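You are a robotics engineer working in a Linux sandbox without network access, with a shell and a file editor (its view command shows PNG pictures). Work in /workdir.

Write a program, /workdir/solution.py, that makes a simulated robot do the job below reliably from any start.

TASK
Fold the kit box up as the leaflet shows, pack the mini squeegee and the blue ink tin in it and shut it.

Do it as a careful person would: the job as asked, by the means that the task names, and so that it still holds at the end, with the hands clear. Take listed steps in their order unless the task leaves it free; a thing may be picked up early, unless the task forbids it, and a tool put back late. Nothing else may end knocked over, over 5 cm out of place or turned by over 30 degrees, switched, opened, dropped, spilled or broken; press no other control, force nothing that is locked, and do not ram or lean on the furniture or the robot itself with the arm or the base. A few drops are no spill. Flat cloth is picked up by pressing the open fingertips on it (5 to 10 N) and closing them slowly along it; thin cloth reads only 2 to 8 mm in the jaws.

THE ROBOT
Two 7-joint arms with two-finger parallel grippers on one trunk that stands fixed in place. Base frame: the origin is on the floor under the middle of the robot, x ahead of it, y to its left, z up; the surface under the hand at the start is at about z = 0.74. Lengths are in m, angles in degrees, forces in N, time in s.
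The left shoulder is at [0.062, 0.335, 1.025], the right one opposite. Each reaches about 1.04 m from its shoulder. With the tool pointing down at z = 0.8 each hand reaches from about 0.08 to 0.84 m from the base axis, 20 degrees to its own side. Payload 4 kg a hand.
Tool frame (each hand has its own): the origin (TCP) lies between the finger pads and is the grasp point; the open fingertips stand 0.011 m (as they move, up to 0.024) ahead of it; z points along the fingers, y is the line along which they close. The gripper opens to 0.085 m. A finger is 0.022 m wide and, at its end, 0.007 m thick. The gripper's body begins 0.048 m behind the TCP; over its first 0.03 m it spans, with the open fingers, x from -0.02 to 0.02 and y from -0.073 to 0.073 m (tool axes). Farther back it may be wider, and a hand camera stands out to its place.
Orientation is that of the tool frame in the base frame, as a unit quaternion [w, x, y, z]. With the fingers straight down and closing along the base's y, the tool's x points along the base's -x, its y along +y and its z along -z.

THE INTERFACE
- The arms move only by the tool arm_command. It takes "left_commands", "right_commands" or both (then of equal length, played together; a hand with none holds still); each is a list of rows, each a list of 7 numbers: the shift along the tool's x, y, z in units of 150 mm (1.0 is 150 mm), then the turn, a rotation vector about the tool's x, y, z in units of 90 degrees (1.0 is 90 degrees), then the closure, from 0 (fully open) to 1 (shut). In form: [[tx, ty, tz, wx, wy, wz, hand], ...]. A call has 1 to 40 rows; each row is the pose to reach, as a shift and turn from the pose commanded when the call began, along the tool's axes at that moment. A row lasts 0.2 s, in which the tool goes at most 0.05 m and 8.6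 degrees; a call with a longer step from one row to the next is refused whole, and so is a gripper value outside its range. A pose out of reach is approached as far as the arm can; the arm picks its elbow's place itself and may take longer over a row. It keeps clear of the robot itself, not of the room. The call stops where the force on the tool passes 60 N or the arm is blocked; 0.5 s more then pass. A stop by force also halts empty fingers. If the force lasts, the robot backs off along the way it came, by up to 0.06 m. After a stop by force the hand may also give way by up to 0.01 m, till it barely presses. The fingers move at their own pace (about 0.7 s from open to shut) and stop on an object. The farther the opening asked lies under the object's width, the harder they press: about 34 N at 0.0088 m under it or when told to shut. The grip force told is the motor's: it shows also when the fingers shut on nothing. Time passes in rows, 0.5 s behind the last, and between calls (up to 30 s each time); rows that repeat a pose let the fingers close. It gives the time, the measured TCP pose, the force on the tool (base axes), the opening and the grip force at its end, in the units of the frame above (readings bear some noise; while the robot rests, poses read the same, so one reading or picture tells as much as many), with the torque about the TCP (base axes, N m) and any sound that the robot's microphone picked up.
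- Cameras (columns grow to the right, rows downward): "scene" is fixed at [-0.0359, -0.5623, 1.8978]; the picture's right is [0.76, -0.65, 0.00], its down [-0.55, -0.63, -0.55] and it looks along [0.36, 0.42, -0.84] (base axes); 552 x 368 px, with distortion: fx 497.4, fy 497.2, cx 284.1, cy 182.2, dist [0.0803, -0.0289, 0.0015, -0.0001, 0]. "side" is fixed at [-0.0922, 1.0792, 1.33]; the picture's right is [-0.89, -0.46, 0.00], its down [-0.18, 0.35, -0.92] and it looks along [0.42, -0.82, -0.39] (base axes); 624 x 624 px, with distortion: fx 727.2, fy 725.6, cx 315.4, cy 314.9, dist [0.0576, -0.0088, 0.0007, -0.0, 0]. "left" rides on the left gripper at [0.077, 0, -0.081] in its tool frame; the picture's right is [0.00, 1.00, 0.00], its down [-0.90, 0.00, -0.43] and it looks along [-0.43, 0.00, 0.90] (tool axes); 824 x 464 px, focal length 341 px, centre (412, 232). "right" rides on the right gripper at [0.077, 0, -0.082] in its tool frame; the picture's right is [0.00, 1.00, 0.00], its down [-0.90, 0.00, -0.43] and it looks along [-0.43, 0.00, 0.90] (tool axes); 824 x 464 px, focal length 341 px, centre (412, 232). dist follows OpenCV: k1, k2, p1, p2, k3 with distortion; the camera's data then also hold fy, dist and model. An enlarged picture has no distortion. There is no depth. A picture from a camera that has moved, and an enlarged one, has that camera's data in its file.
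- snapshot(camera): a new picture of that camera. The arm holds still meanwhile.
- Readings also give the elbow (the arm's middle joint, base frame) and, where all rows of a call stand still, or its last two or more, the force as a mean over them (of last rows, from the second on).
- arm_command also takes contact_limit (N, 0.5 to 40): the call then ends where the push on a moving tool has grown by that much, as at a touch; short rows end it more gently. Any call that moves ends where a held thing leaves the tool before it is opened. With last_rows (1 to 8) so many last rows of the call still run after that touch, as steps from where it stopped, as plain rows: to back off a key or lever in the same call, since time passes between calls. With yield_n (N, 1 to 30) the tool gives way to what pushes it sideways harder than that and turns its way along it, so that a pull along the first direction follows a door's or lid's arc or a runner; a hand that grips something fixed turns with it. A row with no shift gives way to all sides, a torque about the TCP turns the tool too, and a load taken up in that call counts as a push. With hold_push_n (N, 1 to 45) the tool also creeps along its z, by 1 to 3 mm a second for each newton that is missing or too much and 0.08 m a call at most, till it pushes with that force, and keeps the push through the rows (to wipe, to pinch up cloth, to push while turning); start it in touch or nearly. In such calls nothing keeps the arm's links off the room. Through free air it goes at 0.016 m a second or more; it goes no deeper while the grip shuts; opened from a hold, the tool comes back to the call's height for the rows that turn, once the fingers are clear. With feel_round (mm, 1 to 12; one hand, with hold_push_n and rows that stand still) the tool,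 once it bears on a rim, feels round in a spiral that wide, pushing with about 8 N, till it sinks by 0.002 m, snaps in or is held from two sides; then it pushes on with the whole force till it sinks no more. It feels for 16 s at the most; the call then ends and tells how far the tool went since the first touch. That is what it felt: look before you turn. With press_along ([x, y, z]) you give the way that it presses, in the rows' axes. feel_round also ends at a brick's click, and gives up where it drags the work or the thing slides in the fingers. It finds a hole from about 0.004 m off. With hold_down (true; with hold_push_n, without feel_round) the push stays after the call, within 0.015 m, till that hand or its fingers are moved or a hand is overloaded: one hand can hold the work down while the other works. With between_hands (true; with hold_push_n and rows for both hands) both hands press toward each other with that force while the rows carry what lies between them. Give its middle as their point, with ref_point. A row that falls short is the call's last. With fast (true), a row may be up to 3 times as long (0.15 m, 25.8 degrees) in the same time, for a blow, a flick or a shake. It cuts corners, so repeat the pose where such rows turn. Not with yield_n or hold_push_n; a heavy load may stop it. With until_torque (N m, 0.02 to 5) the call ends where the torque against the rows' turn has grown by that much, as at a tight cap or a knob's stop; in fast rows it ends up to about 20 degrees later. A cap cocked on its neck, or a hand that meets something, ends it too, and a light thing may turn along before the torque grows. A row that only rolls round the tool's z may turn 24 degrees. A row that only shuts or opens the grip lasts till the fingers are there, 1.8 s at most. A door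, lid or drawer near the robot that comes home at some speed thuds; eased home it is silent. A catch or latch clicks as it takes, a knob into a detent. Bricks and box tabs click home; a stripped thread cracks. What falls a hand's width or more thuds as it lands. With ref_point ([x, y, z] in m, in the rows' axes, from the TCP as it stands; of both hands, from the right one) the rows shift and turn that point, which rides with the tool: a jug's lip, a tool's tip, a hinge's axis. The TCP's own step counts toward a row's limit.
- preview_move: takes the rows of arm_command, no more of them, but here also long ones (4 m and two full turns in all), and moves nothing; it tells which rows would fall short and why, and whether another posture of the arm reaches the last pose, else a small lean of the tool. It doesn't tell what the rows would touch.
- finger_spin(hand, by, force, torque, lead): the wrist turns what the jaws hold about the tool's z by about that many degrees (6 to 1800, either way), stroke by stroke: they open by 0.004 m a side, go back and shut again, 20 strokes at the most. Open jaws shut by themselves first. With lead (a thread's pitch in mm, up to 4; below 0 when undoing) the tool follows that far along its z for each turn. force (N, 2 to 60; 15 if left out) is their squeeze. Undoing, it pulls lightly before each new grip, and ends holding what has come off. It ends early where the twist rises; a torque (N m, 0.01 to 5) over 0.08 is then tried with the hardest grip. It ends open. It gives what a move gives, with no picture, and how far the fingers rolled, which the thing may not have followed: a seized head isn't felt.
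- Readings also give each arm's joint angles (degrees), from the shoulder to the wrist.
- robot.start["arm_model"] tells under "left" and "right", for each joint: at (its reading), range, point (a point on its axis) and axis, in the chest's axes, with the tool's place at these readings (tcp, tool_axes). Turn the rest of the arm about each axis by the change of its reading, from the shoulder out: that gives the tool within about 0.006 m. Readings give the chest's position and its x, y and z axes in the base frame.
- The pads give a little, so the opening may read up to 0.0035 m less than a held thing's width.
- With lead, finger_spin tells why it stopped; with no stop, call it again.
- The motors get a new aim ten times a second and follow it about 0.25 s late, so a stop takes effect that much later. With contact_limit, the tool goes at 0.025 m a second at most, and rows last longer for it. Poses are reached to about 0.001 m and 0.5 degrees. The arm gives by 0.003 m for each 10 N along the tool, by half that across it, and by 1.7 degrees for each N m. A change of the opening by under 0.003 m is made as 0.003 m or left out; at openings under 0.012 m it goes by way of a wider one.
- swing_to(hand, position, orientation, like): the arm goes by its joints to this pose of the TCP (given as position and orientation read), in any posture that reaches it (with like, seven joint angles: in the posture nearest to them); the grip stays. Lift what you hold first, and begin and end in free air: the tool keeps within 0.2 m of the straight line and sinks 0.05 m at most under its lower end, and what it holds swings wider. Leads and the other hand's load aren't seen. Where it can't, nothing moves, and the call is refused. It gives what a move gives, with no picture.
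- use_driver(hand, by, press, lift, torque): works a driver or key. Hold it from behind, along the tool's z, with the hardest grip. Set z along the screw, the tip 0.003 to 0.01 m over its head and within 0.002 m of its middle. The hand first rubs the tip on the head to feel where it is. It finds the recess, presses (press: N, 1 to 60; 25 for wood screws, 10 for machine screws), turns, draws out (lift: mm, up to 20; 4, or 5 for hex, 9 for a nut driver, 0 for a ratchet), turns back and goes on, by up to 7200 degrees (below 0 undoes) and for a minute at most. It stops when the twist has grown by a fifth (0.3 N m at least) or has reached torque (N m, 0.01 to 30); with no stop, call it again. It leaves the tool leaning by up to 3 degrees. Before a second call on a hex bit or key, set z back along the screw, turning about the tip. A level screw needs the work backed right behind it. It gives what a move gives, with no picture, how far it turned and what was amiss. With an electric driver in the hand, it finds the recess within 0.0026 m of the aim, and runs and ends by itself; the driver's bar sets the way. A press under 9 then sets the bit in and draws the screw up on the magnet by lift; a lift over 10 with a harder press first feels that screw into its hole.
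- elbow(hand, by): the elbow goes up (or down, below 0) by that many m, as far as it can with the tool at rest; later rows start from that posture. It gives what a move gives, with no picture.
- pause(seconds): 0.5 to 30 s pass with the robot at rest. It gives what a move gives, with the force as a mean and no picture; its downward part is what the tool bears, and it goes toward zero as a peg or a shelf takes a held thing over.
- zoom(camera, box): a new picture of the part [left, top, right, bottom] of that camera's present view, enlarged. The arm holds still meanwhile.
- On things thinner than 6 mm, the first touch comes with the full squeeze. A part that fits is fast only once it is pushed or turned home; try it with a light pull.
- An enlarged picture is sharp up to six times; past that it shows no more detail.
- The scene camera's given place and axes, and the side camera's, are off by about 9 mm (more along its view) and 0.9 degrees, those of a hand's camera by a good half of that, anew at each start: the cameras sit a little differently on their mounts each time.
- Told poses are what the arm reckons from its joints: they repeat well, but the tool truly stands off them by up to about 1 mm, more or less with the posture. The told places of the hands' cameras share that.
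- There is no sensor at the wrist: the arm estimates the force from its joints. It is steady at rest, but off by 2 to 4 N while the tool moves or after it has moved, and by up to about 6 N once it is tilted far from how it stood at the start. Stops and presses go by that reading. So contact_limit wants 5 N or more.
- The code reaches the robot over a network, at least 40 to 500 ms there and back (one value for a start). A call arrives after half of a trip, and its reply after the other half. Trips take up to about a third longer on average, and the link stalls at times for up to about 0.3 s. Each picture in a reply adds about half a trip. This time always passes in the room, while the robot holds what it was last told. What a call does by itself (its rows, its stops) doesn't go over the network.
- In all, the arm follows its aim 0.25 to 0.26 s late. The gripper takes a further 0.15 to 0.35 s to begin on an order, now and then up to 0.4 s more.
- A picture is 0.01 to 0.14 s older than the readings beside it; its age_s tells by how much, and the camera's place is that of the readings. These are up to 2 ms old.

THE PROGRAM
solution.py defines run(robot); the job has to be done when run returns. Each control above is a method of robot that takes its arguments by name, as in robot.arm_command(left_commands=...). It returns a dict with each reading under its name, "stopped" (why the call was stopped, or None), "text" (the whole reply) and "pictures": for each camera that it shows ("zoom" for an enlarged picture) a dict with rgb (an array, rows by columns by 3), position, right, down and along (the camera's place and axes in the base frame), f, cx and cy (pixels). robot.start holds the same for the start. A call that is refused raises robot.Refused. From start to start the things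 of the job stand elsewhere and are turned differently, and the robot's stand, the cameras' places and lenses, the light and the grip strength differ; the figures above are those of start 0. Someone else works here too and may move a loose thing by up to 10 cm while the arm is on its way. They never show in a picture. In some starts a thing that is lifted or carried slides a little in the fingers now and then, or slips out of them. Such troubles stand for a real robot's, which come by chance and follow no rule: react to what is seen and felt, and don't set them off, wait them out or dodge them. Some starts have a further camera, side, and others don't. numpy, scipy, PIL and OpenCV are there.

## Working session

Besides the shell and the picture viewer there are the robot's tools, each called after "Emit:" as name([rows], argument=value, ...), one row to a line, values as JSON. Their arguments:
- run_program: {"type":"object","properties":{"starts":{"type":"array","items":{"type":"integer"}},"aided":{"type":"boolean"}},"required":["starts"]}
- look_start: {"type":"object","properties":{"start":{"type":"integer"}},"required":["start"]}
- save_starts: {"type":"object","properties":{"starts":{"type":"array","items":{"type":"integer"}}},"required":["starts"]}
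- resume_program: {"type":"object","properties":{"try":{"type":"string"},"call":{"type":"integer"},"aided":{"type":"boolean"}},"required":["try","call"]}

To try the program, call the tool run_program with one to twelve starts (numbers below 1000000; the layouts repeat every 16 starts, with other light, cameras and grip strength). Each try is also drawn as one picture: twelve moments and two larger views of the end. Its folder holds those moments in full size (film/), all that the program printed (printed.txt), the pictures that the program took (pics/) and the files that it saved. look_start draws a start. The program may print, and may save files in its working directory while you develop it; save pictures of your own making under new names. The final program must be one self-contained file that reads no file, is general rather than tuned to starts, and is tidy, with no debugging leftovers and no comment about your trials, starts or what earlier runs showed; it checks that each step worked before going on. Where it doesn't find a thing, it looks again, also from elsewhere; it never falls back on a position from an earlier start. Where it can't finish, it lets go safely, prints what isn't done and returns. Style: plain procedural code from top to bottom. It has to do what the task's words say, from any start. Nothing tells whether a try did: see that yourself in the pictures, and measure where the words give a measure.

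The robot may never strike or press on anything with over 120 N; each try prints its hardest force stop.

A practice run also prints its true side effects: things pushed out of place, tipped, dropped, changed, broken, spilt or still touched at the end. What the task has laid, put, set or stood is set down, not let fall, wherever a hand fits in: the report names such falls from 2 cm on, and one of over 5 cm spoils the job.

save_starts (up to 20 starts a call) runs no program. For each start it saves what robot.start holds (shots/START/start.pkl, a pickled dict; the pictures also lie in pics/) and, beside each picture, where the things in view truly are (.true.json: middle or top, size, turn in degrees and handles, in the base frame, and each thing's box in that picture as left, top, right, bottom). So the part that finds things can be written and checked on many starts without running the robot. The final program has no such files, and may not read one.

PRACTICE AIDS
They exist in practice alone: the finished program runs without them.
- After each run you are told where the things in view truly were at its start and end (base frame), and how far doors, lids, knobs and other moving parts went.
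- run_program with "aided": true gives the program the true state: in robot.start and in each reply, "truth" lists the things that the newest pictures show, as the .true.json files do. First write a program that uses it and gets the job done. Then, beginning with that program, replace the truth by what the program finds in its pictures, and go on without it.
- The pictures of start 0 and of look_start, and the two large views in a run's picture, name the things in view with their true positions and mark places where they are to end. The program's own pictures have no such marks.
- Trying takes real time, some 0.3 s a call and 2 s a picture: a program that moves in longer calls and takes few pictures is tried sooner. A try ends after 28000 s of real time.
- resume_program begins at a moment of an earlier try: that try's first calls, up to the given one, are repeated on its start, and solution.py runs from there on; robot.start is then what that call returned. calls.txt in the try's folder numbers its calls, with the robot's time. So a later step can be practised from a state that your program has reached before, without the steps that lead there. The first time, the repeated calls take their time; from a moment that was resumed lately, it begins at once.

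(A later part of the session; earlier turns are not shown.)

View /workdir/runs/063_start25/film.png

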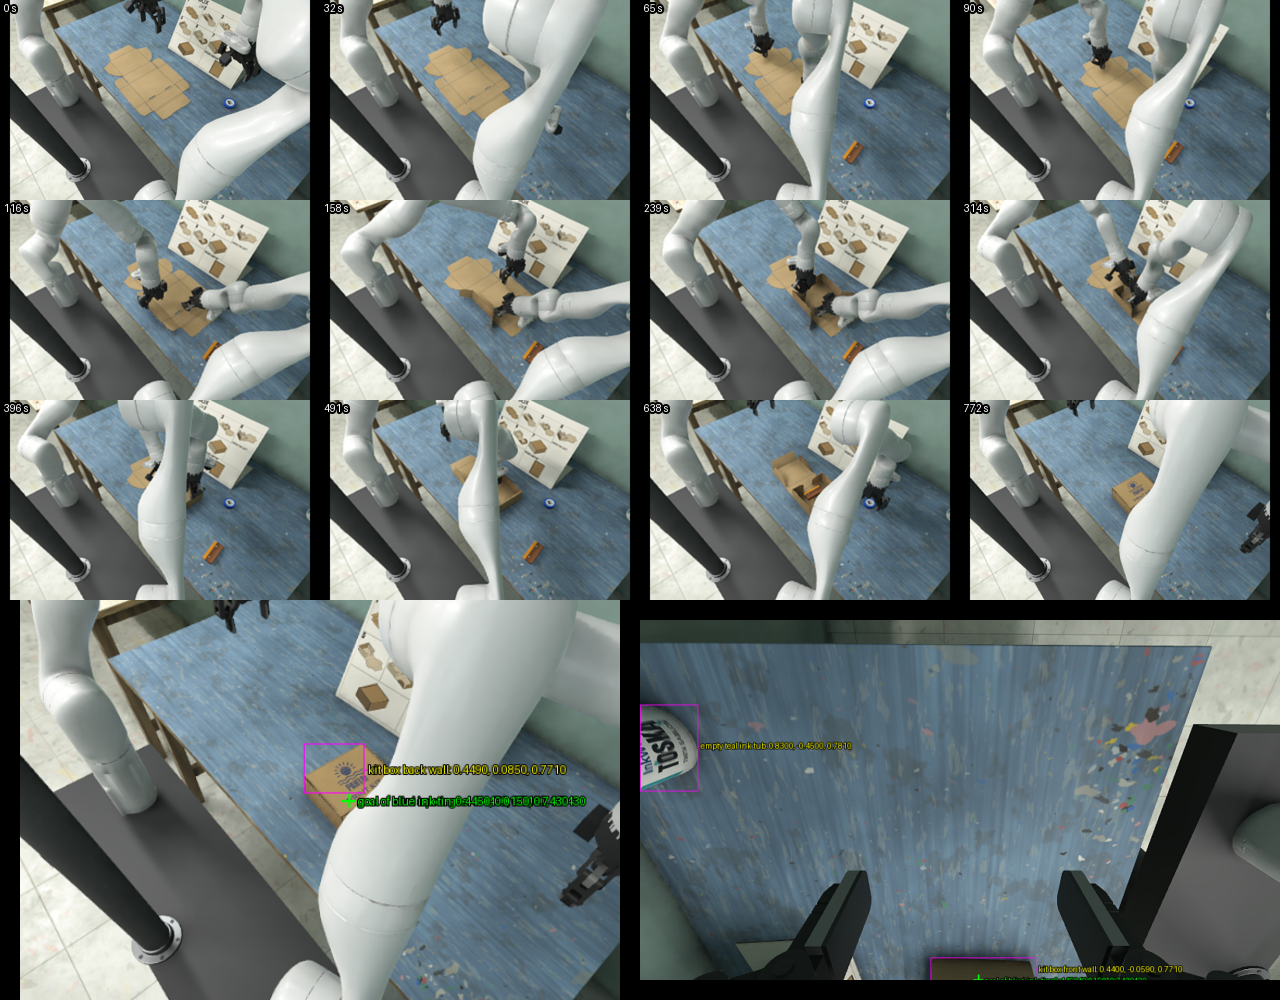

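Emit:
run_program(starts=[19,20,22,26,27,28,30,31], aided=true)

```text
start 19: the program ran to its end; ended at 783 s after 362 calls; force stops 0; side effects: none; picture: runs/064_start19/film.png
truly, at the start (base frame, m): kit box middle [0.439, 0.116, 0.741], turned -24.0 degrees; mini squeegee middle [0.322, -0.205, 0.748], turned 167.0 degrees; kit box inside top [0.44, 0.117, 0.743], turned -24.0 degrees; blue ink tin middle [0.471, -0.19, 0.748], turned 46.0 degrees; kit box back wall middle [0.48, 0.208, 0.741], turned to -0.0 degrees (shut 90.0, open 0.0); kit box front wall middle [0.399, 0.023, 0.741], turned to -0.0 degrees (shut 90.0, open 0.0); kit box right side middle [0.545, 0.069, 0.741], turned to -0.0 degrees (shut 90.0, open 0.0); kit box left side middle [0.333, 0.162, 0.741], turned to -0.0 degrees (shut 90.0, open 0.0); kit box wall top middle [0.386, -0.006, 0.741], turned to -0.0 degrees (shut 90.0, open 0.0); kit box right back ear middle [0.584, 0.159, 0.741], turned to 0.0 degrees (shut 90.0, open 0.0); kit box right front ear middle [0.506, -0.02, 0.741], turned to -0.0 degrees (shut 90.0, open 0.0); kit box left back ear middle [0.373, 0.252, 0.741], turned to 0.0 degrees (shut 90.0, open 0.0); kit box left front ear middle [0.294, 0.073, 0.741], turned to -0.0 degrees (shut 90.0, open 0.0); kit box inner wall middle [0.373, -0.035, 0.741], turned to -0.0 degrees (shut 90.0, open 0.0); kit box lid middle [0.518, 0.296, 0.741], turned to 0.0 degrees (shut 90.0, open 0.0); kit box right lid wing middle [0.614, 0.257, 0.741], turned to 0.0 degrees (shut 90.0, open 0.0)
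truly, at the end (base frame, m): kit box middle [0.423, 0.012, 0.741], turned -1.0 degrees; mini squeegee middle [0.424, 0.045, 0.751], turned 179.0 degrees; kit box inside top [0.423, 0.013, 0.743], turned -1.0 degrees; blue ink tin middle [0.422, -0.006, 0.751], turned 111.0 degrees; box leaflet middle [0.745, 0.218, 0.873], turned -99.0 degrees; lid middle [0.83, -0.4, 0.821], turned -85.0 degrees; empty teal ink tub middle [0.83, -0.4, 0.781], turned -85.0 degrees; kit box back wall middle [0.424, 0.084, 0.771], turned to 88.0 degrees (shut 90.0, open 0.0); kit box right back ear middle [0.481, 0.079, 0.771], turned to 89.5 degrees (shut 90.0, open 0.0); kit box wall top middle [0.421, -0.057, 0.799], turned to 93.0 degrees (shut 90.0, open 0.0); kit box left back ear middle [0.367, 0.081, 0.771], turned to 89.5 degrees (shut 90.0, open 0.0); kit box right front ear middle [0.478, -0.058, 0.771], turned to 89.6 degrees (shut 90.0, open 0.0); kit box front wall middle [0.421, -0.06, 0.771], turned to 89.5 degrees (shut 90.0, open 0.0); kit box inner wall middle [0.421, -0.053, 0.771], turned to 86.4 degrees (shut 90.0, open 0.0); kit box lid flap middle [0.421, -0.049, 0.771], turned to 85.9 degrees (shut 90.0, open 0.0); kit box left front ear middle [0.364, -0.055, 0.771], turned to 89.6 degrees (shut 90.0, open 0.0)
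truly, parts that move: kit box back wall turns from 90 (shut) to 0 (open) degrees: -0 at the start, -1.9 to 90.4 on the way, 88 at the end; kit box front wall turns from 90 (shut) to 0 (open) degrees: -0 at the start, -0.1 to 90.5 on the way, 89.5 at the end; kit box right side turns from 90 (shut) to 0 (open) degrees: -0 at the start, -0 to 160.1 on the way, 89.8 at the end; kit box left side turns from 90 (shut) to 0 (open) degrees: -0 at the start, -0 to 159.8 on the way, 89.9 at the end; kit box wall top turns from 90 (shut) to 0 (open) degrees: -0 at the start, -0.2 to 95.1 on the way, 93 at the end; kit box right back ear turns from 90 (shut) to 0 (open) degrees: 0 at the start, -75.3 to 148.3 on the way, 89.5 at the end; kit box right front ear turns from 90 (shut) to 0 (open) degrees: -0 at the start, -75.3 to 146.8 on the way, 89.6 at the end; kit box left back ear turns from 90 (shut) to 0 (open) degrees: 0 at the start, -74.5 to 148 on the way, 89.5 at the end
The box is folded, packed and shut.

start 20: the program ran to its end; ended at 841 s after 359 calls; force stops 0; side effects: none; picture: runs/064_start20/film.png
truly, at the start (base frame, m): kit box middle [0.39, 0.287, 0.741], turned 28.0 degrees; mini squeegee middle [0.497, 0.011, 0.748], turned 145.0 degrees; kit box inside top [0.389, 0.288, 0.743], turned 28.0 degrees; blue ink tin middle [0.28, -0.041, 0.748], turned 1.0 degrees; kit box right lid wing middle [0.388, 0.512, 0.741], turned to 0.0 degrees (shut 90.0, open 0.0); kit box right back ear middle [0.447, 0.427, 0.741], turned to 0.0 degrees (shut 90.0, open 0.0); lid middle [0.83, -0.3, 0.821], turned -85.0 degrees; kit box lid middle [0.298, 0.46, 0.741], turned to -0.0 degrees (shut 90.0, open 0.0); kit box lid flap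 middle [0.256, 0.54, 0.741], turned to 0.0 degrees (shut 90.0, open 0.0); kit box right side middle [0.492, 0.341, 0.741], turned to -0.0 degrees (shut 90.0, open 0.0); kit box back wall middle [0.343, 0.376, 0.741], turned to -0.0 degrees (shut 90.0, open 0.0); empty teal ink tub middle [0.83, -0.3, 0.781], turned -85.0 degrees; kit box left lid wing middle [0.205, 0.414, 0.741], turned to 0.0 degrees (shut 90.0, open 0.0); kit box right front ear middle [0.538, 0.255, 0.741], turned to -0.0 degrees (shut 90.0, open 0.0)
truly, at the end (base frame, m): kit box middle [0.482, 0.019, 0.741], turned 2.0 degrees; mini squeegee middle [0.484, 0.049, 0.751], turned -178.0 degrees; kit box inside top [0.482, 0.021, 0.743], turned 2.0 degrees; blue ink tin middle [0.485, -0.002, 0.751], turned 35.0 degrees; box leaflet middle [0.786, 0.313, 0.873], turned -84.0 degrees; kit box back wall middle [0.48, 0.092, 0.771], turned to 87.9 degrees (shut 90.0, open 0.0); kit box right back ear middle [0.537, 0.09, 0.771], turned to 89.5 degrees (shut 90.0, open 0.0); lid middle [0.83, -0.3, 0.821], turned -85.0 degrees; kit box left back ear middle [0.423, 0.086, 0.771], turned to 89.5 degrees (shut 90.0, open 0.0); kit box wall top middle [0.485, -0.049, 0.799], turned to 92.8 degrees (shut 90.0, open 0.0); empty teal ink tub middle [0.83, -0.3, 0.781], turned -85.0 degrees; kit box front wall middle [0.485, -0.052, 0.771], turned to 89.5 degrees (shut 90.0, open 0.0); kit box left front ear middle [0.427, -0.051, 0.771], turned to 89.6 degrees (shut 90.0, open 0.0); kit box inner wall middle [0.484, -0.045, 0.771], turned to 86.5 degrees (shut 90.0, open 0.0); kit box lid flap middle [0.484, -0.041, 0.773], turned to 87.0 degrees (shut 90.0, open 0.0); kit box right front ear middle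 [0.542, -0.047, 0.771], turned to 89.6 degrees (shut 90.0, open 0.0)
truly, parts that move: kit box right lid wing turns from 90 (shut) to 0 (open) degrees: 0 at the start, 0 to 167.6 on the way, 99.2 at the end; kit box right back ear turns from 90 (shut) to 0 (open) degrees: 0 at the start, -75.7 to 146.6 on the way, 89.5 at the end; kit box lid turns from 90 (shut) to 0 (open) degrees: -0 at the start, -0.5 to 92.9 on the way, 92.8 at the end; kit box lid flap turns from 90 (shut) to 0 (open) degrees: 0 at the start, 0 to 116 on the way, 87 at the end; kit box right side turns from 90 (shut) to 0 (open) degrees: -0 at the start, -0 to 160.2 on the way, 89.7 at the end; kit box back wall turns from 90 (shut) to 0 (open) degrees: -0 at the start, -1.9 to 90.4 on the way, 87.9 at the end; kit box left lid wing turns from 90 (shut) to 0 (open) degrees: 0 at the start, 0 to 166 on the way, 98.4 at the end; kit box right front ear turns from 90 (shut) to 0 (open) degrees: -0 at the start, -75.7 to 147.4 on the way, 89.6 at the end
The box is folded, packed and shut.

start 22: the program ran to its end; ended at 742 s after 329 calls; force stops 0; side effects: none; picture: runs/064_start22/film.png
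truly, at the start (base frame, m): kit box middle [0.435, 0.261, 0.741], turned 140.0 degrees; mini squeegee middle [0.245, -0.172, 0.748], turned -110.0 degrees; kit box inside top [0.434, 0.259, 0.743], turned 140.0 degrees; blue ink tin middle [0.381, -0.071, 0.748], turned 98.0 degrees; kit box left lid wing middle [0.386, 0.041, 0.741], turned to 0.0 degrees (shut 90.0, open 0.0); kit box lid flap middle [0.25, 0.041, 0.741], turned to -0.0 degrees (shut 90.0, open 0.0); kit box lid middle [0.308, 0.11, 0.741], turned to 0.0 degrees (shut 90.0, open 0.0); kit box left back ear middle [0.46, 0.112, 0.741], turned to 0.0 degrees (shut 90.0, open 0.0); kit box front wall middle [0.5, 0.338, 0.741], turned to -0.0 degrees (shut 90.0, open 0.0); kit box wall top middle [0.52, 0.362, 0.741], turned to -0.0 degrees (shut 90.0, open 0.0); kit box right front ear middle [0.409, 0.41, 0.741], turned to -0.0 degrees (shut 90.0, open 0.0); kit box inner wall middle [0.541, 0.387, 0.741], turned to -0.0 degrees (shut 90.0, open 0.0); kit box right side middle [0.346, 0.335, 0.741], turned to -0.0 degrees (shut 90.0, open 0.0); kit box back wall middle [0.37, 0.183, 0.741], turned to -0.0 degrees (shut 90.0, open 0.0); kit box left front ear middle [0.586, 0.261, 0.741], turned to -0.0 degrees (shut 90.0, open 0.0); kit box left side middle [0.523, 0.186, 0.741], turned to -0.0 degrees (shut 90.0, open 0.0)
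truly, at the end (base frame, m): kit box middle [0.446, -0.002, 0.741], turned 179.0 degrees; mini squeegee middle [0.447, -0.032, 0.751], turned 179.0 degrees; kit box inside top [0.446, -0.003, 0.743], turned 179.0 degrees; blue ink tin middle [0.448, 0.029, 0.751], turned 145.0 degrees; lid middle [0.78, -0.4, 0.821], turned -85.0 degrees; empty teal ink tub middle [0.78, -0.4, 0.781], turned -85.0 degrees; box leaflet middle [0.744, 0.21, 0.873], turned -90.0 degrees; kit box wall top middle [0.447, 0.067, 0.8], turned to 88.3 degrees (shut 90.0, open 0.0); kit box back wall middle [0.445, -0.074, 0.771], turned to 88.0 degrees (shut 90.0, open 0.0); kit box left back ear middle [0.502, -0.071, 0.771], turned to 89.5 degrees (shut 90.0, open 0.0); kit box front wall middle [0.447, 0.07, 0.771], turned to 89.5 degrees (shut 90.0, open 0.0); kit box left front ear middle [0.504, 0.066, 0.771], turned to 89.6 degrees (shut 90.0, open 0.0); kit box inner wall middle [0.447, 0.063, 0.771], turned to 91.0 degrees (shut 90.0, open 0.0); kit box lid flap middle [0.447, 0.059, 0.771], turned to 86.0 degrees (shut 90.0, open 0.0); kit box right back ear middle [0.387, -0.069, 0.771], turned to 89.5 degrees (shut 90.0, open 0.0); kit box right front ear middle [0.39, 0.068, 0.771], turned to 89.6 degrees (shut 90.0, open 0.0)
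truly, parts that move: kit box left lid wing turns from 90 (shut) to 0 (open) degrees: 0 at the start, 0 to 167.2 on the way, 98.7 at the end; kit box lid flap turns from 90 (shut) to 0 (open) degrees: -0 at the start, -0 to 116.9 on the way, 86 at the end; kit box lid turns from 90 (shut) to 0 (open) degrees: 0 at the start, -0.3 to 93.9 on the way, 93.8 at the end; kit box left back ear turns from 90 (shut) to 0 (open) degrees: 0 at the start, -70.7 to 144.7 on the way, 89.5 at the end; kit box front wall turns from 90 (shut) to 0 (open) degrees: -0 at the start, -0.1 to 90.5 on the way, 89.5 at the end; kit box wall top turns from 90 (shut) to 0 (open) degrees: -0 at the start, -0.3 to 96.4 on the way, 88.3 at the end; kit box right front ear turns from 90 (shut) to 0 (open) degrees: -0 at the start, -69.4 to 147 on the way, 89.6 at the end; kit box inner wall turns from 90 (shut) to 0 (open) degrees: -0 at the start, -2 to 100.2 on the way, 91 at the end
The box is folded, packed and shut.

start 26: the program ran to its end; ended at 386 s after 162 calls; force stops 1, the hardest at 60 N; side effects: none; picture: runs/064_start26/film.png
truly, at the start (base frame, m): kit box middle [0.485, 0.15, 0.741], turned 5.0 degrees; mini squeegee middle [0.617, -0.245, 0.748], turned 107.0 degrees; kit box inside top [0.485, 0.152, 0.743], turned 5.0 degrees; blue ink tin middle [0.493, -0.103, 0.748], turned -163.0 degrees; kit box back wall middle [0.477, 0.251, 0.741], turned to -0.0 degrees (shut 90.0, open 0.0); kit box right side middle [0.601, 0.16, 0.741], turned to -0.0 degrees (shut 90.0, open 0.0); kit box right back ear middle [0.592, 0.258, 0.741], turned to 0.0 degrees (shut 90.0, open 0.0); kit box left side middle [0.37, 0.14, 0.741], turned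 to -0.0 degrees (shut 90.0, open 0.0); kit box front wall middle [0.494, 0.05, 0.741], turned to -0.0 degrees (shut 90.0, open 0.0); kit box left back ear middle [0.362, 0.238, 0.741], turned to 0.0 degrees (shut 90.0, open 0.0); kit box lid middle [0.468, 0.346, 0.741], turned to 0.0 degrees (shut 90.0, open 0.0); kit box right front ear middle [0.609, 0.063, 0.741], turned to -0.0 degrees (shut 90.0, open 0.0); kit box right lid wing middle [0.572, 0.358, 0.741], turned to 0.0 degrees (shut 90.0, open 0.0); kit box wall top middle [0.497, 0.018, 0.741], turned to -0.0 degrees (shut 90.0, open 0.0); kit box inner wall middle [0.5, -0.014, 0.741], turned to -0.0 degrees (shut 90.0, open 0.0); kit box left front ear middle [0.379, 0.043, 0.741], turned to -0.0 degrees (shut 90.0, open 0.0)
truly, at the end (base frame, m): kit box middle [0.506, 0.014, 0.742], turned 0.0 degrees; mini squeegee middle [0.633, -0.262, 0.748], turned -173.0 degrees; kit box inside top [0.506, 0.015, 0.743], turned 0.0 degrees; blue ink tin middle [0.493, -0.255, 0.748], turned 173.0 degrees; kit box lid flap middle [0.505, 0.301, 0.742], turned to 0.1 degrees (shut 90.0, open 0.0); kit box lid middle [0.505, 0.21, 0.742], turned to -0.0 degrees (shut 90.0, open 0.0); kit box left lid wing middle [0.401, 0.212, 0.742], turned to 0.2 degrees (shut 90.0, open 0.0); kit box right lid wing middle [0.609, 0.214, 0.742], turned to 0.2 degrees (shut 90.0, open 0.0); kit box inner wall middle [0.507, -0.111, 0.816], turned to 5.1 degrees (shut 90.0, open 0.0); kit box wall top middle [0.507, -0.1, 0.786], turned to 20.5 degrees (shut 90.0, open 0.0); kit box back wall middle [0.506, 0.114, 0.742], turned to -0.0 degrees (shut 90.0, open 0.0); box leaflet middle [0.828, 0.29, 0.873], turned -82.0 degrees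; kit box left back ear middle [0.448, 0.083, 0.771], turned to 87.6 degrees (shut 90.0, open 0.0); kit box right back ear middle [0.563, 0.084, 0.771], turned to 85.7 degrees (shut 90.0, open 0.0); kit box front wall middle [0.507, -0.078, 0.762], turned to 45.6 degrees (shut 90.0, open 0.0); kit box left front ear middle [0.449, -0.056, 0.771], turned to 87.7 degrees (shut 90.0, open 0.0)
truly, parts that move: kit box back wall turns from 90 (shut) to 0 (open) degrees: -0 at the start, -0.1 to 4.1 on the way, -0 at the end; kit box right side turns from 90 (shut) to 0 (open) degrees: -0 at the start, -0 to 159.2 on the way, 89.3 at the end; kit box right back ear turns from 90 (shut) to 0 (open) degrees: 0 at the start, -72.5 to 145.1 on the way, 85.7 at the end; kit box left side turns from 90 (shut) to 0 (open) degrees: -0 at the start, -0 to 157.8 on the way, 89 at the end; kit box front wall turns from 90 (shut) to 0 (open) degrees: -0 at the start, -0.1 to 83.8 on the way, 45.6 at the end; kit box left back ear turns from 90 (shut) to 0 (open) degrees: 0 at the start, -68 to 147.5 on the way, 87.6 at the end; kit box lid turns from 90 (shut) to 0 (open) degrees: 0 at the start, -0.2 to 0.1 on the way, -0 at the end; kit box right front ear turns from 90 (shut) to 0 (open) degrees: -0 at the start, -72.5 to 145.6 on the way, 86.5 at the end
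Stopped: stopped in row 1 (left hand): the force on the tool passed its limit at 60 N (the readings are from after the stop); the commanded pose is now the measured one. Not done: locking the front wall; raising the wings; raising the flap; packing the squeegee and the tin; shutting the lid.

start 27: the program ran to its end; ended at 738 s after 329 calls; force stops 0; side effects: none; picture: runs/064_start27/film.png
truly, at the start (base frame, m): kit box middle [0.436, 0.177, 0.741], turned -21.0 degrees; mini squeegee middle [0.441, -0.22, 0.748], turned 0.0 degrees; kit box inside top [0.437, 0.179, 0.743], turned -21.0 degrees; blue ink tin middle [0.613, -0.02, 0.748], turned -80.0 degrees; kit box back wall middle [0.472, 0.272, 0.741], turned to -0.0 degrees (shut 90.0, open 0.0); kit box right front ear middle [0.509, 0.045, 0.741], turned to -0.0 degrees (shut 90.0, open 0.0); kit box right back ear middle [0.579, 0.227, 0.741], turned to 0.0 degrees (shut 90.0, open 0.0); kit box lid middle [0.506, 0.361, 0.741], turned to 0.0 degrees (shut 90.0, open 0.0); kit box right side middle [0.544, 0.136, 0.741], turned to -0.0 degrees (shut 90.0, open 0.0); kit box left back ear middle [0.363, 0.31, 0.741], turned to 0.0 degrees (shut 90.0, open 0.0); kit box right lid wing middle [0.604, 0.327, 0.741], turned to 0.0 degrees (shut 90.0, open 0.0); kit box inner wall middle [0.378, 0.023, 0.741], turned to -0.0 degrees (shut 90.0, open 0.0); kit box left side middle [0.328, 0.219, 0.741], turned to -0.0 degrees (shut 90.0, open 0.0); kit box wall top middle [0.389, 0.053, 0.741], turned to -0.0 degrees (shut 90.0, open 0.0); kit box left lid wing middle [0.411, 0.401, 0.741], turned to 0.0 degrees (shut 90.0, open 0.0); kit box front wall middle [0.4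, 0.083, 0.741], turned to -0.0 degrees (shut 90.0, open 0.0)
truly, at the end (base frame, m): kit box middle [0.476, 0.009, 0.741], turned -4.0 degrees; mini squeegee middle [0.482, 0.041, 0.751], turned -4.0 degrees; kit box inside top [0.476, 0.011, 0.743], turned -4.0 degrees; blue ink tin middle [0.475, -0.009, 0.751], turned -8.0 degrees; box leaflet middle [0.834, 0.316, 0.873], turned -86.0 degrees; kit box back wall middle [0.481, 0.081, 0.771], turned to 87.9 degrees (shut 90.0, open 0.0); kit box left back ear middle [0.423, 0.081, 0.771], turned to 89.5 degrees (shut 90.0, open 0.0); kit box wall top middle [0.471, -0.059, 0.8], turned to 90.2 degrees (shut 90.0, open 0.0); kit box right back ear middle [0.538, 0.073, 0.771], turned to 89.5 degrees (shut 90.0, open 0.0); kit box front wall middle [0.471, -0.063, 0.771], turned to 89.5 degrees (shut 90.0, open 0.0); kit box right front ear middle [0.528, -0.063, 0.771], turned to 89.6 degrees (shut 90.0, open 0.0); kit box inner wall middle [0.471, -0.056, 0.771], turned to 89.3 degrees (shut 90.0, open 0.0); kit box lid flap middle [0.471, -0.051, 0.774], turned to 87.1 degrees (shut 90.0, open 0.0); kit box left front ear middle [0.414, -0.055, 0.771], turned to 89.6 degrees (shut 90.0, open 0.0); lid middle [0.88, -0.35, 0.821], turned -85.0 degrees
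truly, parts that move: kit box back wall turns from 90 (shut) to 0 (open) degrees: -0 at the start, -0.2 to 90.4 on the way, 87.9 at the end; kit box right front ear turns from 90 (shut) to 0 (open) degrees: -0 at the start, -74.8 to 147.1 on the way, 89.6 at the end; kit box right back ear turns from 90 (shut) to 0 (open) degrees: 0 at the start, -74.7 to 145.4 on the way, 89.5 at the end; kit box lid turns from 90 (shut) to 0 (open) degrees: 0 at the start, -0.4 to 92.7 on the way, 92.6 at the end; kit box right side turns from 90 (shut) to 0 (open) degrees: -0 at the start, -0 to 159.9 on the way, 89.7 at the end; kit box left back ear turns from 90 (shut) to 0 (open) degrees: 0 at the start, -72.4 to 153.5 on the way, 89.5 at the end; kit box right lid wing turns from 90 (shut) to 0 (open) degrees: 0 at the start, 0 to 168 on the way, 99.5 at the end; kit box inner wall turns from 90 (shut) to 0 (open) degrees: -0 at the start, -2.5 to 111.1 on the way, 89.3 at the end
The box is folded, packed and shut.

start 28: the program ran to its end; ended at 780 s after 317 calls; force stops 0; side effects: none; picture: runs/064_start28/film.png
truly, at the start (base frame, m): kit box middle [0.476, 0.139, 0.741], turned -8.0 degrees; mini squeegee middle [0.454, -0.241, 0.748], turned -89.0 degrees; kit box inside top [0.477, 0.141, 0.743], turned -8.0 degrees; blue ink tin middle [0.452, -0.135, 0.748], turned -110.0 degrees; kit box back wall middle [0.49, 0.239, 0.741], turned to -0.0 degrees (shut 90.0, open 0.0); kit box right back ear middle [0.604, 0.221, 0.741], turned to 0.0 degrees (shut 90.0, open 0.0); kit box right side middle [0.591, 0.124, 0.741], turned to -0.0 degrees (shut 90.0, open 0.0); kit box lid middle [0.503, 0.334, 0.741], turned to 0.0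 degrees (shut 90.0, open 0.0); kit box left back ear middle [0.375, 0.251, 0.741], turned to 0.0 degrees (shut 90.0, open 0.0); kit box left side middle [0.362, 0.155, 0.741], turned to -0.0 degrees (shut 90.0, open 0.0); kit box right lid wing middle [0.606, 0.323, 0.741], turned to 0.0 degrees (shut 90.0, open 0.0); kit box front wall middle [0.463, 0.039, 0.741], turned to -0.0 degrees (shut 90.0, open 0.0); kit box left lid wing middle [0.4, 0.351, 0.741], turned to 0.0 degrees (shut 90.0, open 0.0); kit box inner wall middle [0.454, -0.024, 0.741], turned to -0.0 degrees (shut 90.0, open 0.0); kit box right front ear middle [0.578, 0.027, 0.741], turned to -0.0 degrees (shut 90.0, open 0.0); kit box wall top middle [0.459, 0.007, 0.741], turned to -0.0 degrees (shut 90.0, open 0.0)
truly, at the end (base frame, m): kit box middle [0.474, 0.017, 0.741], turned -2.0 degrees; mini squeegee middle [0.476, 0.049, 0.751], turned 178.0 degrees; kit box inside top [0.474, 0.018, 0.743], turned -2.0 degrees; blue ink tin middle [0.475, -0.002, 0.751], turned -64.0 degrees; kit box back wall middle [0.476, 0.089, 0.771], turned to 87.9 degrees (shut 90.0, open 0.0); kit box left back ear middle [0.419, 0.087, 0.771], turned to 89.5 degrees (shut 90.0, open 0.0); kit box right back ear middle [0.533, 0.083, 0.771], turned to 89.5 degrees (shut 90.0, open 0.0); kit box wall top middle [0.472, -0.052, 0.799], turned to 90.9 degrees (shut 90.0, open 0.0); kit box front wall middle [0.472, -0.055, 0.771], turned to 89.5 degrees (shut 90.0, open 0.0); lid middle [0.88, -0.5, 0.821], turned -85.0 degrees; kit box right front ear middle [0.529, -0.053, 0.771], turned to 89.6 degrees (shut 90.0, open 0.0); kit box inner wall middle [0.472, -0.048, 0.771], turned to 88.4 degrees (shut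 90.0, open 0.0); kit box lid flap middle [0.472, -0.043, 0.774], turned to 87.3 degrees (shut 90.0, open 0.0); kit box left front ear middle [0.415, -0.05, 0.771], turned to 89.6 degrees (shut 90.0, open 0.0); kit box lid middle [0.474, 0.024, 0.799], turned to 92.5 degrees (shut 90.0, open 0.0)
truly, parts that move: kit box back wall turns from 90 (shut) to 0 (open) degrees: -0 at the start, -0.2 to 90.4 on the way, 87.9 at the end; kit box right back ear turns from 90 (shut) to 0 (open) degrees: 0 at the start, -75 to 146.8 on the way, 89.5 at the end; kit box right side turns from 90 (shut) to 0 (open) degrees: -0 at the start, -0 to 160 on the way, 89.9 at the end; kit box lid turns from 90 (shut) to 0 (open) degrees: 0 at the start, -0.4 to 92.6 on the way, 92.5 at the end; kit box left back ear turns from 90 (shut) to 0 (open) degrees: 0 at the start, -73.3 to 146.9 on the way, 89.5 at the end; kit box left side turns from 90 (shut) to 0 (open) degrees: -0 at the start, -0 to 159.5 on the way, 89.9 at the end; kit box right lid wing turns from 90 (shut) to 0 (open) degrees: 0 at the start, 0 to 165.6 on the way, 98.2 at the end; kit box front wall turns from 90 (shut) to 0 (open) degrees: -0 at the start, -0.1 to 90.5 on the way, 89.5 at the end
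The box is folded, packed and shut.

start 30: the program ran to its end; ended at 845 s after 320 calls; force stops 0; side effects: none; picture: runs/064_start30/film.png
truly, at the start (base frame, m): kit box middle [0.389, 0.216, 0.741], turned 8.0 degrees; mini squeegee middle [0.394, -0.076, 0.748], turned -23.0 degrees; kit box inside top [0.389, 0.217, 0.743], turned 8.0 degrees; blue ink tin middle [0.508, -0.169, 0.748], turned -140.0 degrees; kit box right back ear middle [0.49, 0.329, 0.741], turned to 0.0 degrees (shut 90.0, open 0.0); kit box right lid wing middle [0.464, 0.428, 0.741], turned to 0.0 degrees (shut 90.0, open 0.0); box leaflet middle [0.73, 0.312, 0.873], turned -87.0 degrees; kit box right side middle [0.504, 0.232, 0.741], turned to -0.0 degrees (shut 90.0, open 0.0); kit box back wall middle [0.375, 0.315, 0.741], turned to -0.0 degrees (shut 90.0, open 0.0); kit box lid middle [0.362, 0.41, 0.741], turned to -0.0 degrees (shut 90.0, open 0.0); kit box lid flap middle [0.349, 0.5, 0.741], turned to -0.0 degrees (shut 90.0, open 0.0); kit box right front ear middle [0.517, 0.135, 0.741], turned to -0.0 degrees (shut 90.0, open 0.0); kit box inner wall middle [0.412, 0.052, 0.741], turned to -0.0 degrees (shut 90.0, open 0.0); kit box left back ear middle [0.261, 0.296, 0.741], turned to 0.0 degrees (shut 90.0, open 0.0); kit box left lid wing middle [0.258, 0.399, 0.741], turned to 0.0 degrees (shut 90.0, open 0.0); kit box front wall middle [0.403, 0.116, 0.741], turned to -0.0 degrees (shut 90.0, open 0.0)
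truly, at the end (base frame, m): kit box middle [0.442, 0.014, 0.741], turned 1.0 degrees; mini squeegee middle [0.444, 0.045, 0.751], turned 1.0 degrees; kit box inside top [0.442, 0.015, 0.743], turned 1.0 degrees; blue ink tin middle [0.443, -0.007, 0.751], turned -71.0 degrees; box leaflet middle [0.73, 0.312, 0.873], turned -87.0 degrees; lid middle [0.83, -0.4, 0.821], turned -85.0 degrees; kit box back wall middle [0.441, 0.086, 0.771], turned to 87.8 degrees (shut 90.0, open 0.0); empty teal ink tub middle [0.83, -0.4, 0.781], turned -85.0 degrees; kit box right back ear middle [0.498, 0.083, 0.771], turned to 89.5 degrees (shut 90.0, open 0.0); kit box left back ear middle [0.384, 0.082, 0.771], turned to 89.5 degrees (shut 90.0, open 0.0); kit box wall top middle [0.443, -0.055, 0.799], turned to 91.2 degrees (shut 90.0, open 0.0); kit box front wall middle [0.443, -0.058, 0.771], turned to 89.5 degrees (shut 90.0, open 0.0); kit box right front ear middle [0.5, -0.054, 0.771], turned to 89.6 degrees (shut 90.0, open 0.0); kit box inner wall middle [0.443, -0.051, 0.771], turned to 88.1 degrees (shut 90.0, open 0.0); kit box lid flap middle [0.443, -0.046, 0.776], turned to 88.0 degrees (shut 90.0, open 0.0); kit box left front ear middle [0.386, -0.055, 0.771], turned to 89.6 degrees (shut 90.0, open 0.0)
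truly, parts that move: kit box right back ear turns from 90 (shut) to 0 (open) degrees: 0 at the start, -75.2 to 143.9 on the way, 89.5 at the end; kit box right lid wing turns from 90 (shut) to 0 (open) degrees: 0 at the start, 0 to 166.3 on the way, 98.7 at the end; kit box right side turns from 90 (shut) to 0 (open) degrees: -0 at the start, -0 to 160.1 on the way, 89.9 at the end; kit box back wall turns from 90 (shut) to 0 (open) degrees: -0 at the start, -0.2 to 90.4 on the way, 87.8 at the end; kit box lid turns from 90 (shut) to 0 (open) degrees: -0 at the start, -0.4 to 91.9 on the way, 91.8 at the end; kit box lid flap turns from 90 (shut) to 0 (open) degrees: -0 at the start, -0 to 114.6 on the way, 88 at the end; kit box right front ear turns from 90 (shut) to 0 (open) degrees: -0 at the start, -75.3 to 145.1 on the way, 89.6 at the end; kit box inner wall turns from 90 (shut) to 0 (open) degrees: -0 at the start, -1.1 to 100.4 on the way, 88.1 at the end
The box is folded, packed and shut.

start 31: the program ran to its end; ended at 851 s after 317 calls; force stops 0; side effects: none; picture: runs/064_start31/film.png
truly, at the start (base frame, m): kit box middle [0.607, 0.122, 0.741], turned 20.0 degrees; mini squeegee middle [0.403, -0.04, 0.748], turned 41.0 degrees; kit box inside top [0.606, 0.124, 0.743], turned 20.0 degrees; blue ink tin middle [0.539, -0.19, 0.748], turned -159.0 degrees; kit box left front ear middle [0.531, -0.009, 0.741], turned to -0.0 degrees (shut 90.0, open 0.0); kit box left lid wing middle [0.442, 0.274, 0.741], turned to 0.0 degrees (shut 90.0, open 0.0); kit box lid middle [0.54, 0.307, 0.741], turned to 0.0 degrees (shut 90.0, open 0.0); kit box inner wall middle [0.663, -0.033, 0.741], turned to -0.0 degrees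 (shut 90.0, open 0.0); kit box left back ear middle [0.465, 0.175, 0.741], turned to 0.0 degrees (shut 90.0, open 0.0); kit box back wall middle [0.573, 0.217, 0.741], turned to -0.0 degrees (shut 90.0, open 0.0); kit box wall top middle [0.652, -0.003, 0.741], turned to -0.0 degrees (shut 90.0, open 0.0); kit box lid flap middle [0.509, 0.392, 0.741], turned to -0.0 degrees (shut 90.0, open 0.0); kit box front wall middle [0.641, 0.027, 0.741], turned to -0.0 degrees (shut 90.0, open 0.0); kit box left side middle [0.498, 0.083, 0.741], turned to -0.0 degrees (shut 90.0, open 0.0); kit box right lid wing middle [0.637, 0.345, 0.741], turned to 0.0 degrees (shut 90.0, open 0.0); kit box right back ear middle [0.682, 0.253, 0.741], turned to 0.0 degrees (shut 90.0, open 0.0)
truly, at the end (base frame, m): kit box middle [0.513, 0.006, 0.741], turned 2.0 degrees; mini squeegee middle [0.516, 0.037, 0.751], turned 1.0 degrees; kit box inside top [0.513, 0.008, 0.743], turned 2.0 degrees; blue ink tin middle [0.518, -0.014, 0.751], turned -93.0 degrees; kit box back wall middle [0.511, 0.079, 0.771], turned to 87.9 degrees (shut 90.0, open 0.0); kit box wall top middle [0.515, -0.062, 0.8], turned to 89.1 degrees (shut 90.0, open 0.0); kit box left back ear middle [0.454, 0.073, 0.771], turned to 89.5 degrees (shut 90.0, open 0.0); kit box right back ear middle [0.569, 0.076, 0.771], turned to 89.5 degrees (shut 90.0, open 0.0); kit box front wall middle [0.515, -0.065, 0.771], turned to 89.5 degrees (shut 90.0, open 0.0); kit box left front ear middle [0.458, -0.063, 0.771], turned to 89.6 degrees (shut 90.0, open 0.0); kit box inner wall middle [0.515, -0.058, 0.771], turned to 90.6 degrees (shut 90.0, open 0.0); kit box lid flap middle [0.515, -0.054, 0.771], turned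 to 85.8 degrees (shut 90.0, open 0.0); kit box right front ear middle [0.572, -0.06, 0.771], turned to 89.6 degrees (shut 90.0, open 0.0)
truly, parts that move: kit box left front ear turns from 90 (shut) to 0 (open) degrees: -0 at the start, -72.1 to 148.1 on the way, 89.6 at the end; kit box left lid wing turns from 90 (shut) to 0 (open) degrees: 0 at the start, 0 to 164.4 on the way, 97.2 at the end; kit box lid turns from 90 (shut) to 0 (open) degrees: 0 at the start, -0.4 to 93.7 on the way, 93.6 at the end; kit box inner wall turns from 90 (shut) to 0 (open) degrees: -0 at the start, -5 to 107.6 on the way, 90.6 at the end; kit box left back ear turns from 90 (shut) to 0 (open) degrees: 0 at the start, -72.1 to 147.5 on the way, 89.5 at the end; kit box back wall turns from 90 (shut) to 0 (open) degrees: -0 at the start, -0.2 to 90.4 on the way, 87.9 at the end; kit box wall top turns from 90 (shut) to 0 (open) degrees: -0 at the start, -0.2 to 98 on the way, 89.1 at the end; kit box lid flap turns from 90 (shut) to 0 (open) degrees: -0 at the start, -0 to 115.7 on the way, 85.8 at the end
The box is folded, packed and shut.
```

```bash
cd /workdir && d=runs/064_start26; tail -14 $d/log.txt | cut -c1-260; tail -28 $d/moves.txt | cut -c1-190
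```

```text
 73 t=114 hold         101/0 (502.4 8.1 0.5) err -0.9 -0.3 -0.2
 77 t=120 hold         104/0 (502.4 8.2 0.5) err -1.2 -0.4 -0.2
 88 t=159 raise_sides  122/0 (503.9 9.4 0.1) err -1.5 -0.1 -0.3 s-=95/94 e--=-38/-38 e-+=-38/-38
 92 t=163 hold         121/0 (503.7 9.3 0.1) err -1.0 -0.0 -0.2
 96 t=169 hold         121/0 (503.2 9.2 0.0) err -1.4 -0.2 -0.2
108 t=209 raise_sides  141/0 (503.3 10.7 0.7) err -0.9 0.1 -0.2 s+=95/95 e+-=-40/-41 e++=-41/-41
108 t=209 STEP 2 fold_ears
118 t=258 fold_ears    128/0 (504.1 11.0 0.7) err -1.1 -0.4 -0.3 s-=88/88 e-+=86/88 s+=89/88 e++=86/86
126 t=276 hold         108/3 (504.6 11.3 0.5) err -0.1 0.6 -0.3
131 t=284 hold         101/2 (504.7 11.4 0.4) err -0.0 0.6 -0.4
141 t=332 fold_ears    103/0 (505.5 10.4 0.4) err -0.7 0.8 -0.1 e--=85/88 e+-=86/87
141 t=332 STEP 3 fold_front
157 t=369 >> raise_front:983 fold_front:1050 ['stopped in row 1 (left hand): the force on the tool passed its limit at 60 N (the readings are from after the stop); the commanded pose is now the mea']
162 t=386 END clicks 0
130 283.6 press_down:316 hold:851 fold_ears:948 left [-0.6 49.  23.1] [-5.5  6.5 35.5] 0.0 [-17  61 -47 104  15  19 158] 
132 286.5 travel:307 sweep_ear:938 fold_ears:952 right [141.9 -69.8  41.5] [-2.6  0.  -1.1] 0.0 [  23   66    3   45   -9   76 -109] 
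133 293.5 sweep_ear:939 fold_ears:952 right [ 43.9 -39.1  32.8] [-2.2  0.2  0.3] 0.0 [  31   46    2   96  -12   24 -108] 
135 307.5 sweep_ear:941 fold_ears:952 right [  48.6 -102.6  123.7] [-1.7  0.9 -1.2] 0.0 [  19   44   -1   77  -11   63 -105] 
136 310.0 travel:307 sweep_ear:938 fold_ears:952 right [-143.6  -70.6   41.3] [-1.1  1.1 -1.1] 0.0 [  48   34    6  122   -2   16 -130] 
137 316.2 sweep_ear:939 fold_ears:952 right [-44.2 -38.6  33.1] [-1.  -0.9  0.7] 0.0 [  18   50  -16   88   -3   48 -118] 
139 330.2 sweep_ear:941 fold_ears:952 right [ -49.6 -101.5  123.5] [-0.4  1.3 -0.3] 0.0 [  19   29  -12  109    1   33 -119] 
140 331.8 travel:307 fold_ears:953 right [  -0.2 -170.6  139.8] [-1.   2.4 -1.3] 85.3 [  15   33   -9   94    6   53 -115] 
142 336.4 travel:307 lift_edge:870 raise_front:974 fol right [  -1.1 -164.2   35.3] [-0.6  2.  -0.3] 69.8 [  1  46 -28 100  26  39 -42] 
143 339.4 touch:253 lift_edge:871 raise_front:974 fold right [  -0.7 -164.    19. ] [-1.   1.5 -0.6] 69.8 [  2  48 -27 100  28  37 -42] stopped in row 12 (right hand): the force on the t
144 340.8 lift_edge:873 raise_front:974 fold_front:105 right [   0.9 -157.3   18.7] [-0.5 -5.6  0.9] 72.0 [  3  48 -27  99  27  37 -43] 
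145 342.8 lift_edge:876 raise_front:974 fold_front:105 right [   0.9 -146.5   53.8] [-0.8 -8.8  2.7] 72.7 [  3  45 -28  97  24  43 -42] 
146 348.2 lift_edge:881 raise_front:974 fold_front:105 right [   0.9 -122.    72.4] [-3.7 -7.8  4.7] 72.4 [  6  44 -29  95  24  46 -44] 
147 349.6 raise_front:975 fold_front:1050 right [   0.6 -103.7   60.4] [-0.6 -3.   0.9] 71.3 [  8  46 -29  94  24  44 -45] 
148 350.6 raise_front:977 fold_front:1050 right [   0.7 -102.1   57.7] [-0.5 -3.   0.5] 71.3 [ 12  46 -26  92  25  48 -48] 
149 352.1 raise_front:977 fold_front:1050 right [   0.4 -109.4   62.3] [ 0.5 -2.2  0.6] 55.4 [ 11  46 -26  93  25  47 -47] 
150 353.1 raise_front:977 fold_front:1050 right [   0.4 -117.    63.9] [-1.1 -0.8  0.6] 40.7 [ 10  45 -27  93  25  47 -46] 
151 354.6 raise_front:977 fold_front:1050 right [   1.  -124.4   65.8] [ 0.8 -2.1  0.5] 25.6 [  9  45 -27  94  25  47 -46] 
152 355.6 raise_front:977 fold_front:1050 right [  -0.1 -130.7   65.8] [-2.2 -1.1  0.9] 13.0 [  8  44 -27  95  25  47 -45] 
153 357.2 raise_front:978 fold_front:1050 right [   0.7 -134.1   66. ] [-0.2  2.4  0.2] 3.2 [  8  44 -27  95  25  46 -44] 
154 361.4 raise_front:980 fold_front:1050 right [  0.6 -73.7 126.2] [-2.  -2.1 -7.9] 3.2 [ 14  42 -29  85  22  58 -48] 
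156 368.8 raise_front:982 fold_front:1050 right [   0.7 -100.4  118.3] [-0.5  5.3 -8.7] 2.9 [ 10  41 -29  89  22  55 -45] 
157 370.5 raise_front:983 fold_front:1050 right [  1.2 -98.5 118.4] [-0.6  0.6 -0.7] 46.1 [ 10  41 -30  89  22  54 -45] stopped in row 1 (left hand): the force on the too
158 371.3 travel:302 stand_by:321 clear_hands:1219 left [ 0.4 48.7 53.2] [ 1.9  0.9 -2.4] 0.0 [-19  59 -51 104  18  22 154] 
159 375.1 travel:307 stand_by:321 clear_hands:1219 left [ -5.9 174.4 178.1] [ 1.3 -0.4 -2.8] 85.3 [-20  31 -32 101 -10  48  88] 
160 378.5 travel:307 stand_by:321 clear_hands:1219 left [-13.  309.5 204.1] [ 1.4 -0.5 -1.8] 85.3 [ -8  23  -2  99 -12  60   6] 
161 381.7 travel:307 stand_by:321 clear_hands:1219 left [-19.3 425.7 226.7] [ 1.8  0.8 -0.3] 85.3 [  1  22  22  95  -9  64 -66] 
162 385.8 travel:307 stand_by:321 clear_hands:1219 right [ -29.2 -444.6  228.7] [-2.   0.7 -1.6] 85.0 [-19  21  -6  95   2  63 -78] 
```

View /workdir/runs/064_start26/film.png

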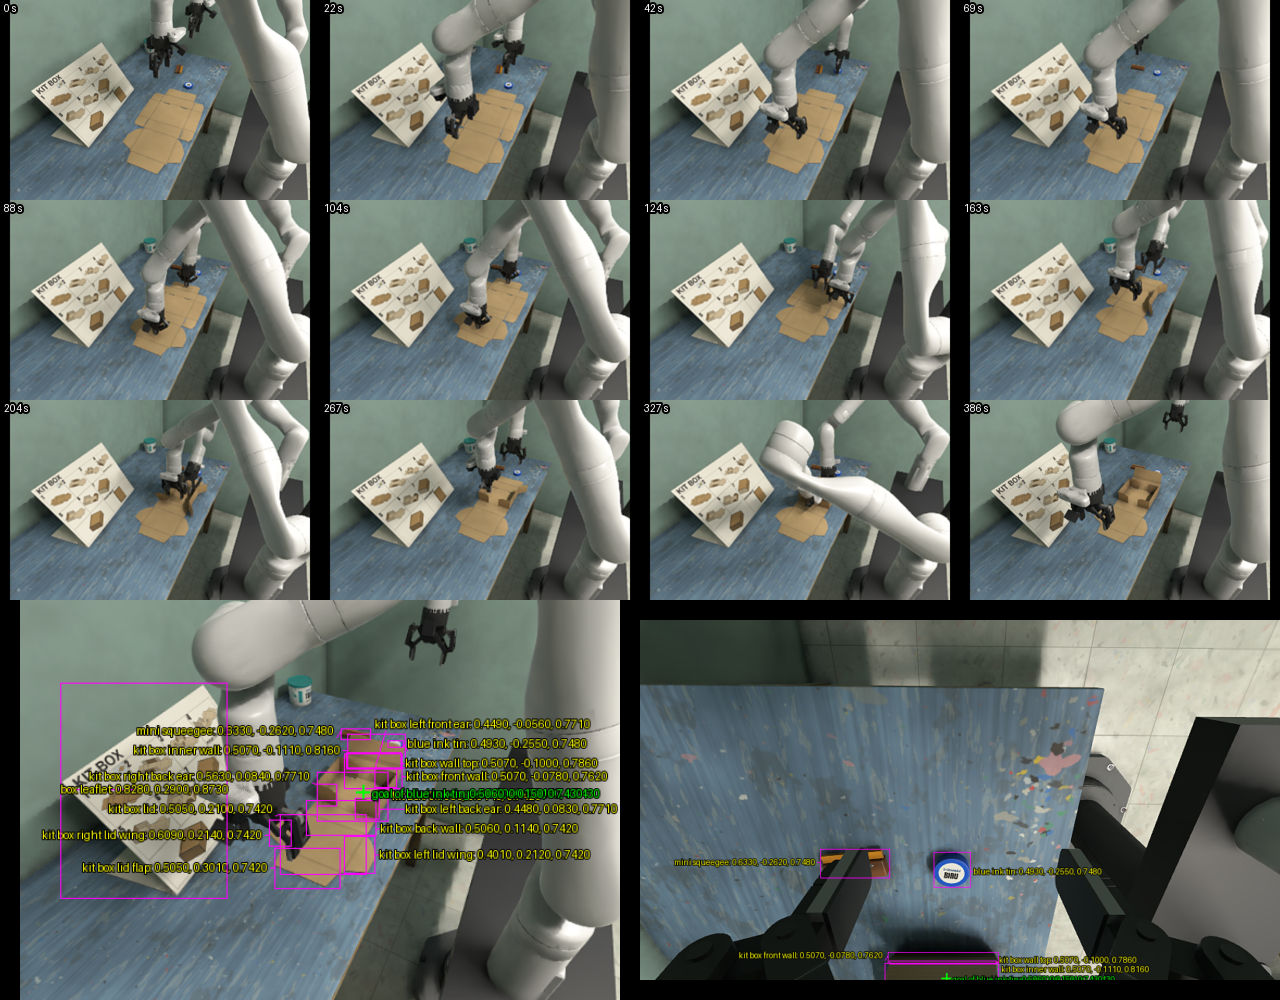

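```bash
cd /workdir && grep -H "passed its limit at [0-9][0-9][0-9]* N\|blocked" runs/0[3-6]*/log.txt | grep -v slide_blank | sed 's/runs\///; s/\/log.txt//; s/(the readings.*//' | cut -c1-190 | grep -v "limit at [0-9] N\|limit at [12][0-9] N" | tail -30; echo; for d in runs/064_start*; do echo "== $d $(grep -c "" $d/log.txt)"; grep ">>" $d/log.txt | cut -c1-130 | head -5; done
```

```text
033_start4:  3 t=84 >> _go:1225 ['stopped in row 6 (left hand): the force on the tool passed its limit at 62 N 
036_start4:280 t=682 >> travel:294 hold:775 shut_lid:1085 ['the right upper arm leant on something, up to 68 N', 'hardest press of base, trunk or arm so far: 67 N', 'stopped in row 37 (right
064_start26:157 t=369 >> raise_front:983 fold_front:1050 ['stopped in row 1 (left hand): the force on the tool passed its limit at 60 N 

== runs/064_start19 60
218 t=464 >> press_wall_top:1000 roll_inner_wall:1041 fol ['heard: click, click']
== runs/064_start20 60
219 t=503 >> press_wall_top:1000 roll_inner_wall:1041 fol ['heard: click, click']
== runs/064_start22 60
191 t=425 >> roll_inner_wall:1032 fold_front:1051 ['heard: click, click']
== runs/064_start26 30
157 t=369 >> raise_front:983 fold_front:1050 ['stopped in row 1 (left hand): the force on the tool passed its limit at 60 N (the r
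== runs/064_start27 61
190 t=414 >> roll_inner_wall:1032 fold_front:1051 ['heard: click, click']
== runs/064_start28 58
168 t=410 >> roll_inner_wall:1032 fold_front:1051 ['heard: click, click']
== runs/064_start30 59
181 t=470 >> roll_inner_wall:1032 fold_front:1051 ['heard: click, click']
== runs/064_start31 59
179 t=474 >> roll_inner_wall:1032 fold_front:1051 ['heard: click, click']
```

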